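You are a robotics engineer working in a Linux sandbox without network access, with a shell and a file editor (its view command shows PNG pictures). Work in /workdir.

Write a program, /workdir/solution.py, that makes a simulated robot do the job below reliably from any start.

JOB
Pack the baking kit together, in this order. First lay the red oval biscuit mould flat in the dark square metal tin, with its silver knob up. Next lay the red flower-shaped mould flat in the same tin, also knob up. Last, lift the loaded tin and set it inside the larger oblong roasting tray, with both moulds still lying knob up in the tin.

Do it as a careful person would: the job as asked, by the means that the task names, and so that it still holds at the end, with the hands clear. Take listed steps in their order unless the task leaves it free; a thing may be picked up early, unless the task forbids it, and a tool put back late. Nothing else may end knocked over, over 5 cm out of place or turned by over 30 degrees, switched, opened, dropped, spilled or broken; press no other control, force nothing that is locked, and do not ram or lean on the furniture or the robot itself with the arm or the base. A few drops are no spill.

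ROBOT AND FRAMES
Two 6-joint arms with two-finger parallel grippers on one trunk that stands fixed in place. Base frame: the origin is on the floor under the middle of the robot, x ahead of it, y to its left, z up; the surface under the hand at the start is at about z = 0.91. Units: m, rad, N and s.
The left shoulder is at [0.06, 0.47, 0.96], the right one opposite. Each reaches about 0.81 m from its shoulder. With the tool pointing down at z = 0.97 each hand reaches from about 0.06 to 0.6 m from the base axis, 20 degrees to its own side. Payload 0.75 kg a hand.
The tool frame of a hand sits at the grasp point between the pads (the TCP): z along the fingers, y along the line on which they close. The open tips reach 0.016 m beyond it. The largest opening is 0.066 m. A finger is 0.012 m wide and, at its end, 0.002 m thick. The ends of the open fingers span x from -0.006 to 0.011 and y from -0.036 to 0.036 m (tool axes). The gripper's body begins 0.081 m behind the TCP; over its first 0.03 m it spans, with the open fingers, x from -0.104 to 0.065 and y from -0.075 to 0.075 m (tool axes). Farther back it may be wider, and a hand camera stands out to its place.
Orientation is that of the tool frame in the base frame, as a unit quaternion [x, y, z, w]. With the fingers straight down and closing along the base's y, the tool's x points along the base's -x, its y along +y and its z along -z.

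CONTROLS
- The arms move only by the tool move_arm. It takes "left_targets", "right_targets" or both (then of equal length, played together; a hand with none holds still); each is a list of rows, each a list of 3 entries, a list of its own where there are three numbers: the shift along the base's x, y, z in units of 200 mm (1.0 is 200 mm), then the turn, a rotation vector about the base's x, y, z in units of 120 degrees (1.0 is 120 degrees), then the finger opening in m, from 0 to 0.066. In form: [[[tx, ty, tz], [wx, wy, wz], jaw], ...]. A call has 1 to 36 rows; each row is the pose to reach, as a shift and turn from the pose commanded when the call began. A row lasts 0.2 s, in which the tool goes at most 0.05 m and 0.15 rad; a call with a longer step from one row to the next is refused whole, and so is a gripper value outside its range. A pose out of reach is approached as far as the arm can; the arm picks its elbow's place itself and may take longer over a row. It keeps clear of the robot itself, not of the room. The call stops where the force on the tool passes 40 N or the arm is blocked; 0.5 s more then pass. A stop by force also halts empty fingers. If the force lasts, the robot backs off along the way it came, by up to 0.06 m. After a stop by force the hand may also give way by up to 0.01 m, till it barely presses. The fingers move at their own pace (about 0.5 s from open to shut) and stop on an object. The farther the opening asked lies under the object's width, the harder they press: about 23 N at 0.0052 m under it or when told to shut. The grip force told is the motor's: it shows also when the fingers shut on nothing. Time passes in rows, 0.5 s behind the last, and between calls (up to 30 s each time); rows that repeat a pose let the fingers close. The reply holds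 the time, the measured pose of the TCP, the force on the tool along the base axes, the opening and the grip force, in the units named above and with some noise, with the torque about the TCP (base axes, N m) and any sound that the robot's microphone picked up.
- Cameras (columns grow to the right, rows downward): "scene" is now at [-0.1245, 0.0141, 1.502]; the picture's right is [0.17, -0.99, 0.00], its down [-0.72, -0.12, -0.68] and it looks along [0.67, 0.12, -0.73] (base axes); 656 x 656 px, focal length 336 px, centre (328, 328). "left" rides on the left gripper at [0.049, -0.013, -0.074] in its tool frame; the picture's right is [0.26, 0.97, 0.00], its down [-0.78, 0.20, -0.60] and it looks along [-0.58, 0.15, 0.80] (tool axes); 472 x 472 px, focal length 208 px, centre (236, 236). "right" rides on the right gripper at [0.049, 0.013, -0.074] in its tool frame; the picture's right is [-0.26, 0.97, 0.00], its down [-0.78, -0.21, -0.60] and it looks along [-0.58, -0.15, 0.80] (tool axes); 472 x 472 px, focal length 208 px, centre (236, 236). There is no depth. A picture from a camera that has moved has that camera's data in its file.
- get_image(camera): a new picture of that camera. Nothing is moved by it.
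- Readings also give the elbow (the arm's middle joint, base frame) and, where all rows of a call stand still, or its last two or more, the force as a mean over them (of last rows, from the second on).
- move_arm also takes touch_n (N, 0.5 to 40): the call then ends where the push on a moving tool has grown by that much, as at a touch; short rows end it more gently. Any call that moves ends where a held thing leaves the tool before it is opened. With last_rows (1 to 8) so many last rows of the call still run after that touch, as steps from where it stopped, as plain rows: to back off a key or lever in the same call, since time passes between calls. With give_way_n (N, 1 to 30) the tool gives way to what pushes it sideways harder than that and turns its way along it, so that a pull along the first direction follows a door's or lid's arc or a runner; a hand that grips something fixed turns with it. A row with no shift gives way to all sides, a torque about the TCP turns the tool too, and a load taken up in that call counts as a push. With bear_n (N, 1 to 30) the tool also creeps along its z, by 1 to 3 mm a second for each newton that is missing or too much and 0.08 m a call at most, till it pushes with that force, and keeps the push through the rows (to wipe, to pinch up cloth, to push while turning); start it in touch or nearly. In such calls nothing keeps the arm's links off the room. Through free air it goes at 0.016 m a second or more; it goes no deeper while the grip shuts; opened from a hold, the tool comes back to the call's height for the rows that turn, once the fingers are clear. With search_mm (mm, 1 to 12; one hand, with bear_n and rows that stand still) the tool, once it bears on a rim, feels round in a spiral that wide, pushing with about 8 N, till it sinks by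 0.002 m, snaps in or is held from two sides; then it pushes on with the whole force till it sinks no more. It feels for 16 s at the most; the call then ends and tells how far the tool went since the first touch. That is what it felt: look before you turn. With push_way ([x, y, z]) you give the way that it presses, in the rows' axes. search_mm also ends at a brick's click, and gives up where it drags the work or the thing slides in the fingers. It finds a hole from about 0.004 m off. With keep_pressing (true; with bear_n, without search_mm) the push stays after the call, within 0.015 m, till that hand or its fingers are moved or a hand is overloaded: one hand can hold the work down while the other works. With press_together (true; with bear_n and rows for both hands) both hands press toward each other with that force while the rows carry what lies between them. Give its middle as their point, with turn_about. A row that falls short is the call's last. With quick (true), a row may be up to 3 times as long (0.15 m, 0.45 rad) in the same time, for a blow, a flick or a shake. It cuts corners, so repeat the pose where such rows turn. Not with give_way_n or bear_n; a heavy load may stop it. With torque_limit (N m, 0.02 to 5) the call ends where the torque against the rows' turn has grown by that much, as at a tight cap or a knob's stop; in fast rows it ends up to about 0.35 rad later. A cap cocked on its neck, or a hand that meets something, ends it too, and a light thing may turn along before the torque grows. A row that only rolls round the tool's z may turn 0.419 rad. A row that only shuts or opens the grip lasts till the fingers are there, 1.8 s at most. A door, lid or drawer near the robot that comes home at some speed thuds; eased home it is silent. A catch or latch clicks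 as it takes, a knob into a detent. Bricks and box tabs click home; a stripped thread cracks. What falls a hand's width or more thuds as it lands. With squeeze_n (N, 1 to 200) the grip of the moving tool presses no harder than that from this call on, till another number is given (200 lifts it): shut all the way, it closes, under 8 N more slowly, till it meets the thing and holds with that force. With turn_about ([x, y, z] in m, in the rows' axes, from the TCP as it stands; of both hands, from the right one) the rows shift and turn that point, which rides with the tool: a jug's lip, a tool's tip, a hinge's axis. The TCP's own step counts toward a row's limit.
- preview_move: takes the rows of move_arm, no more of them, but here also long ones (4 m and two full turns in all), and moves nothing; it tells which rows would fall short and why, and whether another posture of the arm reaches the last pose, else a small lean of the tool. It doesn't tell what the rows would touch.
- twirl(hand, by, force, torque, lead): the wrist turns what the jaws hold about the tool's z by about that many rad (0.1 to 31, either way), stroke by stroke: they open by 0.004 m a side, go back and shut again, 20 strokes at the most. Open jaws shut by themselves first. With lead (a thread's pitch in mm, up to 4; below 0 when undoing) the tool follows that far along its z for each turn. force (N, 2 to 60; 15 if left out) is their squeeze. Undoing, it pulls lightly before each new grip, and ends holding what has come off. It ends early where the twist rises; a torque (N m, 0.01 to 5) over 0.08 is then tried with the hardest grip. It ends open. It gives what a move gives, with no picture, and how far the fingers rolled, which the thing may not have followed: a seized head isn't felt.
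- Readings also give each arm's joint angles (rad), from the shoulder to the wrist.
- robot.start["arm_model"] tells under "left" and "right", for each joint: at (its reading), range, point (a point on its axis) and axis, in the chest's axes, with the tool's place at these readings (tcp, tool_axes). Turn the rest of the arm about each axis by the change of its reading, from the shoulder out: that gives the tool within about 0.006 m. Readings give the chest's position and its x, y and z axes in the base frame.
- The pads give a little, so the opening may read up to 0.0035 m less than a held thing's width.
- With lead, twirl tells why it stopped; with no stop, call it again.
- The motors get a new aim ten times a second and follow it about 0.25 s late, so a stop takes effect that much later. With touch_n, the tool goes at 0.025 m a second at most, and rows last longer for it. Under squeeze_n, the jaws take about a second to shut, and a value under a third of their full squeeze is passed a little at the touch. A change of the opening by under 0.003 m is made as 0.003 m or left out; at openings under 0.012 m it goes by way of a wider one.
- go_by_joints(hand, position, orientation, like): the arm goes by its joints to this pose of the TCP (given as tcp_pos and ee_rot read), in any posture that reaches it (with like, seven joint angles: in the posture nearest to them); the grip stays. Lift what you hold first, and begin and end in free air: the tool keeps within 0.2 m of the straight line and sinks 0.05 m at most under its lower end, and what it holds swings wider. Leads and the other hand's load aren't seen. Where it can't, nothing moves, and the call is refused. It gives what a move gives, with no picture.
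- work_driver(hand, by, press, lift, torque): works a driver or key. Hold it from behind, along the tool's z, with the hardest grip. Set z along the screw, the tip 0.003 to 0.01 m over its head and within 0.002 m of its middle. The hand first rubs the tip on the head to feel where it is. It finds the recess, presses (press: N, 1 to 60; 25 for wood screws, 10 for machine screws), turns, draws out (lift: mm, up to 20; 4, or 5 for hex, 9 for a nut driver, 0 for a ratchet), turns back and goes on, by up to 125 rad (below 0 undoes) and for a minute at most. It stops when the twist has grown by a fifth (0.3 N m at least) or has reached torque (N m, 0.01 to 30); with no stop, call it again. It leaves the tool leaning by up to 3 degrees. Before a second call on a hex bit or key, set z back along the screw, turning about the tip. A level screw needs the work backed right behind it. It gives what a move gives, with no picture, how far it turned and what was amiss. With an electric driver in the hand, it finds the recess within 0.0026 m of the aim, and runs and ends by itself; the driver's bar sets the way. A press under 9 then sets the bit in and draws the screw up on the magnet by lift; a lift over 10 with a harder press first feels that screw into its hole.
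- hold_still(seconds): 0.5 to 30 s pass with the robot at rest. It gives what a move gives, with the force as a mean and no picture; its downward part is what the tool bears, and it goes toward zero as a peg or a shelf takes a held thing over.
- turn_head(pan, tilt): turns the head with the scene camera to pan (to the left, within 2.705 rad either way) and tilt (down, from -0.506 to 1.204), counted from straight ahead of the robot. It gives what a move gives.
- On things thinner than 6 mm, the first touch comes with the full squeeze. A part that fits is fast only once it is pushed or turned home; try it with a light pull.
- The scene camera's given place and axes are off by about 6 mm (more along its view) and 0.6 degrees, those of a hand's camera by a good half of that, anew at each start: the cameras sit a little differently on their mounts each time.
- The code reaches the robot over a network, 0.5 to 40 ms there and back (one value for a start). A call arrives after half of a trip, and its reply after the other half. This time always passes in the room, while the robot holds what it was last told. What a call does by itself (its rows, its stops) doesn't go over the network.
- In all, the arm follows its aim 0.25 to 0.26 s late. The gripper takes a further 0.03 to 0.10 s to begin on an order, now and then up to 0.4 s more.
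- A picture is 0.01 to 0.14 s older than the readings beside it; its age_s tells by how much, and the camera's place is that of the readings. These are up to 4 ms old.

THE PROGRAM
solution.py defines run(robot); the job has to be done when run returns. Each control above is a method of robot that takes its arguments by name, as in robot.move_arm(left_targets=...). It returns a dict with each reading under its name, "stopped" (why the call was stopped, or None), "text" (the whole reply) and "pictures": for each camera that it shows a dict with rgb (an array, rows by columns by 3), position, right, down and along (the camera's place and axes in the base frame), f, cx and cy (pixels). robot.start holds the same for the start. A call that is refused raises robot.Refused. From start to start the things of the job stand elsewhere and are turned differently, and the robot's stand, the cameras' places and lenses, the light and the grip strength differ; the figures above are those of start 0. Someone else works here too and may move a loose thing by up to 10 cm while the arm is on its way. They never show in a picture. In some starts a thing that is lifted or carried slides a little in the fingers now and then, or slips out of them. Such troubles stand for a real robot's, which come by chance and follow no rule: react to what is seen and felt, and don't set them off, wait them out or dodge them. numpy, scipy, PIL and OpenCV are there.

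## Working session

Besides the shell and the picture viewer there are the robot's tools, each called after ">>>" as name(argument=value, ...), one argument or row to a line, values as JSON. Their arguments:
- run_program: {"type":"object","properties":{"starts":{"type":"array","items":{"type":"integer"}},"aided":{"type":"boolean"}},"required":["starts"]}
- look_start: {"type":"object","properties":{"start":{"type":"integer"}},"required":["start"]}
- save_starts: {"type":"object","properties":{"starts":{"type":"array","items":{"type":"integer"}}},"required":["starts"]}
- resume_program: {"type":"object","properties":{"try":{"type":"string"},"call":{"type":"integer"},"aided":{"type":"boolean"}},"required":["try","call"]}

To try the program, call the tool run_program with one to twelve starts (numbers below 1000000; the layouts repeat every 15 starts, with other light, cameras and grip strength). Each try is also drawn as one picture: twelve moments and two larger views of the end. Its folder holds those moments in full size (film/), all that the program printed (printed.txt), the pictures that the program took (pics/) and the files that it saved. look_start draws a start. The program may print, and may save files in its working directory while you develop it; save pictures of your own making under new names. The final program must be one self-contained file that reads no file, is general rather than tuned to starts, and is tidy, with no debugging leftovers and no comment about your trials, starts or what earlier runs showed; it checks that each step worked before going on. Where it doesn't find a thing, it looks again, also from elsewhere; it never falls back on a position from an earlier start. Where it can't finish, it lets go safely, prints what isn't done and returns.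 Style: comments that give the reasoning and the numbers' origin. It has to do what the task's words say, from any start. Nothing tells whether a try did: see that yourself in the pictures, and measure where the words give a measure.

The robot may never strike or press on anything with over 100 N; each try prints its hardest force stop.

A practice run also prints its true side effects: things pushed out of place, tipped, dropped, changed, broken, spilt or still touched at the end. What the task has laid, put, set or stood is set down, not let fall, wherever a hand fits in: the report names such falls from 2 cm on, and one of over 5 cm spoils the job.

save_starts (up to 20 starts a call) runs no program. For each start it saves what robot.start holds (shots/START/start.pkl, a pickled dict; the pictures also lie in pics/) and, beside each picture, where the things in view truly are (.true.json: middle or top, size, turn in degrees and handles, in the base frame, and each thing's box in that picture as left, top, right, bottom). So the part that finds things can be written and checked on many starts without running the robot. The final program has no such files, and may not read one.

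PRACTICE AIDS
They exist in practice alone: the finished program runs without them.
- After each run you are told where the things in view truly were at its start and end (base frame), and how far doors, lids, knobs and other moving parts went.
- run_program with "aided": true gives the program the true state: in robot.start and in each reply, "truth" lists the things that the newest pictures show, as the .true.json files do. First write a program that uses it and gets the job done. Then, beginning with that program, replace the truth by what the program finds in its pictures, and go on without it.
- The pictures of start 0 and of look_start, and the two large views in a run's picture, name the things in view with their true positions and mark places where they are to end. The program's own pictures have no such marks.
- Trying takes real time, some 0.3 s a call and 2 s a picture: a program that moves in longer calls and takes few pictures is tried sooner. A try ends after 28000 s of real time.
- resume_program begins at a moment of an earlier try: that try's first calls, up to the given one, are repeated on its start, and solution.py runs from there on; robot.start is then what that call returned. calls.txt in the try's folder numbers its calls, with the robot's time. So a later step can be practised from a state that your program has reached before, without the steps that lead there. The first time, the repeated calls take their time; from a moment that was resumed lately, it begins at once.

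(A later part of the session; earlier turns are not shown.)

```bash
cd /workdir; cat dev/p6_job.py; cat dev/wrap.py
```

```text
# ---------------------------------------------------------------------------------------------
# Keeping track of the four things
# ---------------------------------------------------------------------------------------------
class Scene:
    """Where the things are, in the scene camera's frame; the hands are trued up to that."""

    def __init__(self, robot):
        self.robot, self.readings = robot, dict(robot.start)
        self.arms = [Arm(robot, name, self.readings) for name in ("right", "left")]
        self.mount = None                        # the scene camera's error, once measured
        self.tin = self.tray = None
        self.moulds = {}                         # poses by kind
        self.recognised = {}                     # where a hand camera last saw each kind
        self.tin_was_lifted = False

    @property
    def pans(self):
        return [(TIN, self.tin), (TRAY, self.tray)]

    @property
    def load(self):
        """The moulds that are in the tin, with their places in it."""
        return {kind: inv(self.tin) @ mould for kind, mould in self.moulds.items()
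                if outside(TIN, self.tin, mould[:3, 3]) < 0}

    def move_tin(self, tin):
        self.moulds.update({kind: tin @ place for kind, place in self.load.items()})
        self.tin = tin

    def overview(self):
        view = View(self.robot.get_image(camera="scene")["pictures"]["scene"])
        if self.mount is not None:
            view.camera = view.camera @ self.mount
        for arm in self.arms:
            arm.hide_in(view)
        return view

    def survey(self):
        """Withdraw the hands and find everything anew."""
        for arm in self.arms:
            arm.park()
        for pan, tilt in ((0.0, 0.85), (0.35, 1.0), (-0.35, 0.7)):
            self.readings.update(self.robot.turn_head(pan=pan, tilt=tilt))
            view = self.overview()
            if self.find_pans(view):
                break
        else:
            raise Setback("the tin and the tray can't both be seen")
        self.name_moulds(view)
        if len(self.moulds) < 2:
            self.search_by_hand()
        middle = (self.moulds[OVAL][:3, 3] + self.moulds[FLOWER][:3, 3]) / 2
        if self.tin_was_lifted and outside(TRAY, self.tray, middle) < 0.17:   # may overlap the tray
            self.inspect_load(middle)

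    def find_pans(self, view):
        tray = find_pan(view, TRAY)
        if tray is None:
            return False
        hide_tray(view, tray)
        tin = find_pan(view, TIN)
        if tin is None and not self.tin_was_lifted:
            return False
        if self.mount is None:
            fix = levelling(view, [(TIN, tin), (TRAY, tray)])
            self.mount = inv(view.camera) @ fix @ view.camera
            tin, tray, view.camera = fix @ tin, fix @ tray, fix @ view.camera
        self.tray = view.on_counter(tray)
        if tin is not None:
            self.tin = view.on_counter(tin)
        return True

    def name_moulds(self, view):
        """From afar the shapes differ little, so the two are named as a pair."""
        def unlike(mould, kind):
            known = kind in self.recognised and apart(self.recognised[kind], mould.pose[kind]) < 0.03
            return mould.misfit[kind] - 0.005 * known

        pairs = permutations(find_moulds(view, self.pans, [0.005, 0.02, 0.02]), 2)
        pair = min(pairs, key=lambda two: unlike(two[0], OVAL) + unlike(two[1], FLOWER), default=())
        self.moulds = {}
        for kind, mould in zip((OVAL, FLOWER), pair):
            frame = view.on_counter(mould.pose[kind])
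            self.moulds[kind] = view.along_sight(frame, FLOOR * (outside(TIN, self.tin, frame[:3, 3]) < 0))

    def search_by_hand(self):
        """A mould may lie hidden by a wall: look into both pans and behind them."""
        for frame, beyond in ((self.tin, 0), (self.tray, 0), (self.tin, 0.17), (self.tray, 0.2)):
            point = frame[:3, 3] + [beyond, 0, 0]
            arm = nearer(self.arms, point)
            arm.hover(point, arm.bearing(point))
            self.sight_moulds(arm.look(), OVAL, FLOWER)
            arm.park()
            if len(self.moulds) == 2:
                return
        raise Setback("the two moulds can't both be seen")

    def sight_moulds(self, view, *kinds):
        """Measure these moulds in a hand camera's view. Gives whether all show, knob up."""
        seen = {}
        for mould in find_moulds(view, self.pans, [0.02, 0.15, 0.15]):
            kind, unlikely = sorted(mould.misfit, key=mould.misfit.get)
            # The two outlines differ by 1.5 to 2 mm on average.
            if mould.knob_up and mould.misfit[kind] < min(0.0012, 0.7 * mould.misfit[unlikely]):
                seen[kind] = mould.pose[kind]
        self.recognised.update(seen)
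        self.moulds.update({kind: seen[kind] for kind in kinds if kind in seen})
        return all(kind in seen for kind in kinds)

    def look_down_on(self, arm, pan, point, heading):
        """True up a hand by looking at a pan, in much the posture in which it is to work."""
        known = dict(self.pans)[pan]
        for aside, higher in ((0.0, 0.0), (0.4, 0.02), (-0.4, -0.02)):
            arm.hover(np.append(point[:2], known[2, 3] + higher), heading + aside)
            view = arm.look()
            for other in self.arms:
                if other is not arm and apart(other.tool, known) < 0.15:
                    other.hide_in(view)
            fit = fit_pan(view, pan, known, ARM_DOUBT, arm.tool[:3, 3], 10)
            if fit.score > FOUND:
                arm.true_up(view, fit.pose, known)
                return view
        raise Setback(f"the {pan.name} isn't where it was")

    def inspect_load(self, middle):
        """Over the tray the tin is dark on dark and may lie askew, so a hand camera looks at it.

        The moulds lie on its floor and give its height and tilt; its own edges give the rest.
        """
        arm = nearer(self.arms, (middle + self.tray[:3, 3]) / 2)
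        heading = arm.bearing(middle)
        self.look_down_on(arm, TRAY, self.tray[:3, 3], heading)
        for aside in (0.0, 0.6, -0.6):
            arm.hover(middle + 0.04 * ahead(heading + aside), heading + aside)    # clear of the fingers
            view = arm.look()
            if self.sight_moulds(view, OVAL, FLOWER):
                break
        else:
            raise Setback("the moulds aren't both seen knob up")
        oval, flower = self.moulds[OVAL], self.moulds[FLOWER]
        # They were laid on a diagonal, to either side of the middle.
        axes = Rotation.align_vectors([unit((oval + flower)[:3, 2]), unit((oval - flower)[:3, 3])],
                                      [UP, ahead(np.pi / 4)])[0].as_matrix()
        hide_tray(view, self.tray)
        self.tin = likeliest(fit_pan(view, TIN, guess, [0.012, 0.012, 0.004, 0.02, 0.02, 0.15], reach=8)
                             for guess in (pose((oval + flower)[:3, 3] / 2, axes), self.tin)).pose
        arm.park()

    def follow_pans(self):
        """Whether someone has moved a pan since it was last seen; if so, note where to."""
        view, tin, tray = self.overview(), self.tin, self.tray
        self.tray = follow_pan(view, TRAY, tray)
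        hide_tray(view, self.tray)
        self.move_tin(follow_pan(view, TIN, tin, self.load))
        return self.tin is not tin or self.tray is not tray

    def tin_is_seated(self):
        """With one edge on the tray's rim the tin would slope by 0.23 and lie 23 mm higher."""
        return (outside(TRAY, self.tray, self.tin[:3, 3]) < 0 and tilt_of(self.tin) < 0.12
                and self.tin[2, 3] < COUNTER + FLOOR + 0.02)


# ---------------------------------------------------------------------------------------------
# Laying a mould in the tin
# ---------------------------------------------------------------------------------------------
def goals_for(scene, kind, mould):
    """Places in the tin and, as a second choice, places from which another grip gets it there."""
    other = FLOWER if kind == OVAL else OVAL
    yield places_in_tin(scene.tin, scene.moulds[other] if other in scene.load else None)
    yield places_on_counter(scene.arms, mould, scene.moulds[other], scene.pans)


def plan_pick(scene, kind, arms):
    for goals in goals_for(scene, kind, scene.moulds[kind]):
        plan = plan_mould(arms, scene.moulds[kind], goals, scene.pans)
        if plan:
            return plan
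    raise Setback(f"the {kind} is out of reach")


def pick_mould(scene, kind):
    """Take a mould by its knob. Gives the arm and the lean of its grip."""
    arm, heading, lean = plan_pick(scene, kind, scene.arms)
    scene.look_down_on(arm, TIN, scene.tin[:3, 3], arm.bearing(scene.tin[:3, 3]))
    arm.jaw = KNOB_JAW
    for height, short in ((0.07, 0.03), (0.10, 0.0)):
        tool = knob_grip(scene.moulds[kind], heading, lean)
        arm.move(arm.within_reach(shifted(tool, height * UP - short * ahead(heading))))
        if scene.sight_moulds(arm.look(), kind):
            break
    else:
        raise Setback(f"the {kind} isn't seen knob up where it was")
    mould = scene.moulds[kind]
    _, heading, lean = plan_pick(scene, kind, [arm])
    tool = knob_grip(mould, heading, lean)
    arm.move(arm.within_reach(shifted(tool, 0.06 * UP)))
    if scene.follow_pans():
        raise Setback("a pan has been moved")
    # A last look with the finger tips 12 mm over the knob.
    arm.move_exactly(shifted(tool, 0.022 * UP), within=0.006)
    if not scene.sight_moulds(arm.look(), kind) or apart(scene.moulds[kind], mould) > 0.015:
        raise Setback(f"the {kind} has been moved")
    arm.grip(knob_grip(scene.moulds[kind], heading, lean), 2 * KNOB_RADIUS, f"the {kind}'s knob")
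    return arm, lean


def lay_mould(scene, kind):
    """Bring a mould to the tin. Gives whether it got there, and not just nearer."""
    arm, lean = pick_mould(scene, kind)
    origin = scene.moulds.pop(kind)
    for _ in range(4):
        places = (best_place(arm, lean, origin, goals, scene.pans) for goals in goals_for(scene, kind, origin))
        _, goal, tool = next((place for place in places if place[0] < np.inf), (None, None, None))
        if goal is None:
            raise Setback(f"there is no place within reach for the {kind}")
        # It travels just 14 mm over the rims in its way, so that it can't fall far.
        path = np.linspace(arm.tool[:3, 3], tool[:3, 3], 30)
        over_tray = outside(TRAY, scene.tray, path).min() < MOULD_RADIUS + 0.025
        rim = max(corners(pan, frame)[:, 2].max() for pan, frame in scene.pans if pan is TIN or over_tray)
        above = shifted(tool, (rim + 0.014 - goal[2, 3]) * UP)
        arm.rise(above[2, 3])
        arm.move(arm.within_reach(above), 0.1)
        if not scene.follow_pans():
            break
    arm.set_down(tool, KNOB_JAW)
    scene.moulds[kind] = scene.recognised[kind] = goal
    scene.sight_moulds(arm.look(), kind)
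    if tilt_of(inv(goal) @ scene.moulds[kind]) > 0.14:      # on the other mould's edge it is 0.2
        raise Setback(f"the {kind} doesn't lie flat")
    return kind in scene.load


# ---------------------------------------------------------------------------------------------
# Setting the tin in the tray
# ---------------------------------------------------------------------------------------------
def grip_tin(scene, hold, may_be_moved):
    arm, tool = hold.arm, scene.tin @ hold.grip
    scene.look_down_on(arm, TIN, tool[:3, 3], heading_of(tool))
    arm.jaw = WALL_JAW
    arm.move(arm.within_reach(scene.tin @ shifted(hold.grip, 0.06 * UP)))
    # A last look with the finger tips 13 mm over the rim.
    arm.move_exactly(arm.within_reach(scene.tin @ shifted(hold.grip, 0.042 * UP)), within=0.005)
    if may_be_moved and scene.follow_pans():
        raise Setback("a pan has been moved")
    arm.grip(tool, WALL, "the tin's wall")


def carry_tin(scene, hold, goal, sag=0.03):
    """Move the held tin, then see where it and the tray are. Gives its worst corner's miss.

    `sag` is by how much the tin may have tipped in the fingers since it was last seen.
    """
    arm, held = hold.arm, inv(hold.arm.tool) @ scene.tin
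    arm.move_exactly(arm.within_reach(goal @ inv(held)), 0.08, 0.005)
    scene.move_tin(arm.tool @ held)
    view = scene.overview()
    unmasked = view.free.copy()
    view.hide(corners(TIN, scene.tin), 5)
    scene.tray = follow_pan(view, TRAY, scene.tray)
    view.free = unmasked
    hide_tray(view, scene.tray)
    fit = fit_pan(view, TIN, scene.tin, [0.005, 0.005, 0.003, sag, sag, 0.03], arm.tool[:3, 3], load=scene.load)
    if fit.score > 0.3:
        # The picture gives the line of sight; the height at the grip is better known from the arm.
        scene.move_tin(view.along_sight(fit.pose, ((scene.tin - fit.pose) @ hold.grip)[2, 3]))
    return np.abs(corners(TIN, scene.tin) - corners(TIN, goal)).max()


def hand_over(scene, giver, hold):
    taker = hold.arm
    grip_tin(scene, hold, may_be_moved=False)
    held = inv(taker.tool) @ scene.tin
    taker.support = level(scene.tin) @ inv(held)
    taker.move(shifted(taker.tool, 0.015 * UP), 0.05)       # the load makes an arm sink that far
    giver.set_jaw(WALL_JAW)
    giver.rise(giver.tool[2, 3] + 0.06)
    giver.park()
    scene.move_tin(taker.tool @ held)
    carry_tin(scene, hold, shifted(scene.tin, 0.005 * UP), sag=0.07)


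def set_tin(scene):
    holds = holds_on_tin(scene.arms, scene.tin, scene.tray, scene.moulds.values())
    hold = plan_tin(scene.arms, holds, scene.tin, scene.tray)[0].hold
    grip_tin(scene, hold, may_be_moved=True)
    scene.tin_was_lifted = True
    carry_tin(scene, hold, level(scene.tin, TIN_LIFT), sag=0.07)
    for _ in range(6):
        if tilt_of(scene.tin) > 0.05:            # that would use up half of the clearance
            carry_tin(scene, hold, level(scene.tin, TIN_LIFT))
        tray = scene.tray
        leg, *later = plan_tin(scene.arms, [(0, hold)], scene.tin, tray)
        for _ in range(4):
            miss = carry_tin(scene, hold, level(leg.goal, TIN_LIFT))
            if miss < (0.015 if later else 0.007) or scene.tray is not tray:
                break
        if scene.tray is not tray:
            continue
        if later:
            giver, hold = hold.arm, later[0].hold
            hand_over(scene, giver, hold)
            continue
        # Had an edge caught on the rim, the tin would by now slope by 0.15.
        carry_tin(scene, hold, level(leg.goal, FLOOR + 0.015), sag=0.07)
        if tilt_of(scene.tin) < 0.09 and scene.tray is tray:
            hold.arm.set_down(level(scene.tin, FLOOR - 0.003) @ inv(scene.tin) @ hold.arm.tool, 0.02)
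            return True
        carry_tin(scene, hold, level(scene.tin, TIN_LIFT), sag=0.07)
    raise Setback("the tin doesn't go into the tray")


# ---------------------------------------------------------------------------------------------
# The job
# ---------------------------------------------------------------------------------------------
def run(robot):
    scene, done = Scene(robot), set()
    steps = [OVAL, FLOWER, TIN.name]
    for _ in range(9):                           # three steps, a last look, and room for setbacks
        try:
            for arm in scene.arms:
                arm.let_go()
            scene.survey()
            # A step counts if it ran to its end and its result is still to be seen.
            done &= {*scene.load, *([TIN.name] if scene.tin_is_seated() else [])}
            step = next((step for step in steps if step not in done), None)
            if step is None:
                print("The kit is packed.")
                return
            if set_tin(scene) if step == TIN.name else lay_mould(scene, step):
                done.add(step)
        except (Setback, robot.Refused) as setback:
            print(f"Setback: {setback}.")
    for arm in scene.arms:
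        with suppress(Setback, robot.Refused):
            arm.let_go()
            arm.park()
    print("Not in place:", ", ".join(step for step in steps if step not in done) or "(unchecked)")


# ======== development wrapper ========
import pickle as _pk, time as _tm, traceback as _tb, sys as _sys, os as _os
np.set_printoptions(precision=3,suppress=True,linewidth=220)
_NAMES={'brownie tray':'tin','roasting tray':'tray','oval biscuit mould':'oval mould','flower biscuit mould':'flower mould'}
_T={}; _LOG=[]; _TXT=[]; _IMS={}; _ST={'n':0,'pic':0,'cam':''}
def _say(*a): _TXT.append(' '.join(str(x) for x in a))
def _mm(v): return '['+' '.join('%d'%round(1000*x) for x in v)+']'
def _dg(v): return '['+' '.join('%.1f'%np.degrees(x) for x in v)+']'
def _upd(things):
    for t in things or []:
        if isinstance(t,dict) and t.get('name') in _NAMES:
            p=t.get('centre') or t.get('top')
            if p: _T[_NAMES[t['name']]]=flat(p,np.radians(t.get('yaw',0)),p[2]-({'tin':.02,'tray':.025}.get(_NAMES[t['name']],.015) if 'centre' in t else .004))
class _Proxy:
    def __init__(s,r): s._r=r; s.start=r.start; s.Refused=r.Refused; _upd(r.start.get('truth')); _LOG.append(('start',{},_pack(r.start)))
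    def __getattr__(s,name):
        f=getattr(s._r,name)
        def g(**kw):
            rep=f(**kw); _ST['n']+=1; _upd(rep.get('truth')); _LOG.append((name,kw,_pack(rep)))
            fr=_sys._getframe(1); who=[]
            while fr and fr.f_code.co_name!='run': who.append(fr.f_code.co_name); fr=fr.f_back
            who='/'.join(w for w in who[::-1] if w not in('send','picture','move'))
            if name=='get_image': _ST['pic']=_ST['n']; _ST['cam']=kw['camera']; _IMS[_ST['n']]=np.array(rep['pictures'][kw['camera']]['rgb'],np.uint8); _say(_ST['n'],'PIC',kw['camera'],who)
            elif name=='move_arm':
                h='left' if 'left_targets' in kw else 'right'; r=kw[h+'_targets']
                _say(_ST['n'],'t%.0f'%rep['time_s'],h[0],who,len(r),'by',_mm(np.array(r[-1][0])*.2),_dg(np.array(r[-1][1])*2.094),'at',_mm(rep[h+'_tcp_pos']),'gap %.1f'%(1e3*rep[h+'_finger_gap']),'F',np.round(rep[h+'_contact_force']).astype(int),rep['stopped'] or '',*[l for l in rep['text'].split('\n') if 'sound' in l.lower() or 'short' in l.lower()])
            return rep
        return g
def _pack(rep):
    d=dict(rep); d['pictures']={c:{**p,'rgb':cv2.imencode('.png',np.asarray(p['rgb'],np.uint8))[1]} for c,p in (rep.get('pictures') or {}).items()}; return d
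def _draw(view,P,col):
    im=_IMS.get(_ST['pic'])
    if im is None: return
    for u,v in view.project(P):
        if 0<=u<im.shape[1] and 0<=v<im.shape[0]: im[int(v),int(u)]=col; im[int(v),max(int(u)-1,0)]=col if im.shape[0]<600 else im[int(v),max(int(u)-1,0)]
def _err(name,F):
    if name not in _T: return ''
    return 'err '+_mm(F[:3,3]-_T[name][:3,3])+(' yaw %.1f'%np.degrees(wrap(yaw_of(F)-yaw_of(_T[name]),np.pi/2)) if name in('tin','tray') else '')
_fit_pan=fit_pan
def fit_pan(view,pan,guess,*a,**k):
    f=_fit_pan(view,pan,guess,*a,**k); _say('    fit',pan.name,'%.2f'%f.score,np.round(f.support,2),'at',_mm(f.pose[:3,3]),'yaw %.0f tilt %.1f'%(np.degrees(yaw_of(f.pose)),np.degrees(tilt_of(f.pose))),'moved',_mm(f.pose[:3,3]-guess[:3,3]),_dg(turn_between(guess,f.pose)),_err(pan.name,f.pose))
    if f.score>.6 or _sys._getframe(1).f_code.co_name[0]!='<': _draw(view,to_base(f.pose,pan_edges(pan,f.pose,view).point[::1 if _ST['cam']!='scene' else 2]),(255,255,0) if pan is TIN else (0,255,255))
    return f
_find_moulds=find_moulds
def find_moulds(view,*a,**k):
    ms=_find_moulds(view,*a,**k)
    for m in ms:
        m=m._replace(pose=m.pose[min(m.misfit,key=m.misfit.get)])
        kind=min((OVAL,FLOWER),key=lambda q:apart(_T[q],m.pose) if q in _T else 9)
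        _say('    mould o%.2f f%.2f'%(m.misfit[OVAL]*1e3,m.misfit[FLOWER]*1e3),'up',int(m.knob_up),'at',_mm(m.pose[:3,3]),'tilt %.1f'%np.degrees(tilt_of(m.pose)),kind[:4] if kind in _T else '',_err(kind,m.pose)); _draw(view,to_base(m.pose,np.linspace([0,0,0],[0,0,.03],30)),(0,255,0))
    return ms
_print=print
def print(*a): _say('PRINT',*a); _print(_ST['n'],*a)
_run=run
def run(robot):
    try: _run(_Proxy(robot))
    except Exception: _say(_tb.format_exc()); raise
    finally:
        open('debug.txt','w').write('\n'.join(_TXT)+'\n')
        if getattr(robot,'replay',False) is not True: _pk.dump(_LOG,open('log.pkl','wb'))
        _pk.dump({n:cv2.imencode('.jpg',im[...,::-1],[1,92])[1] for n,im in _IMS.items()},open('marks.pkl','wb'))
```

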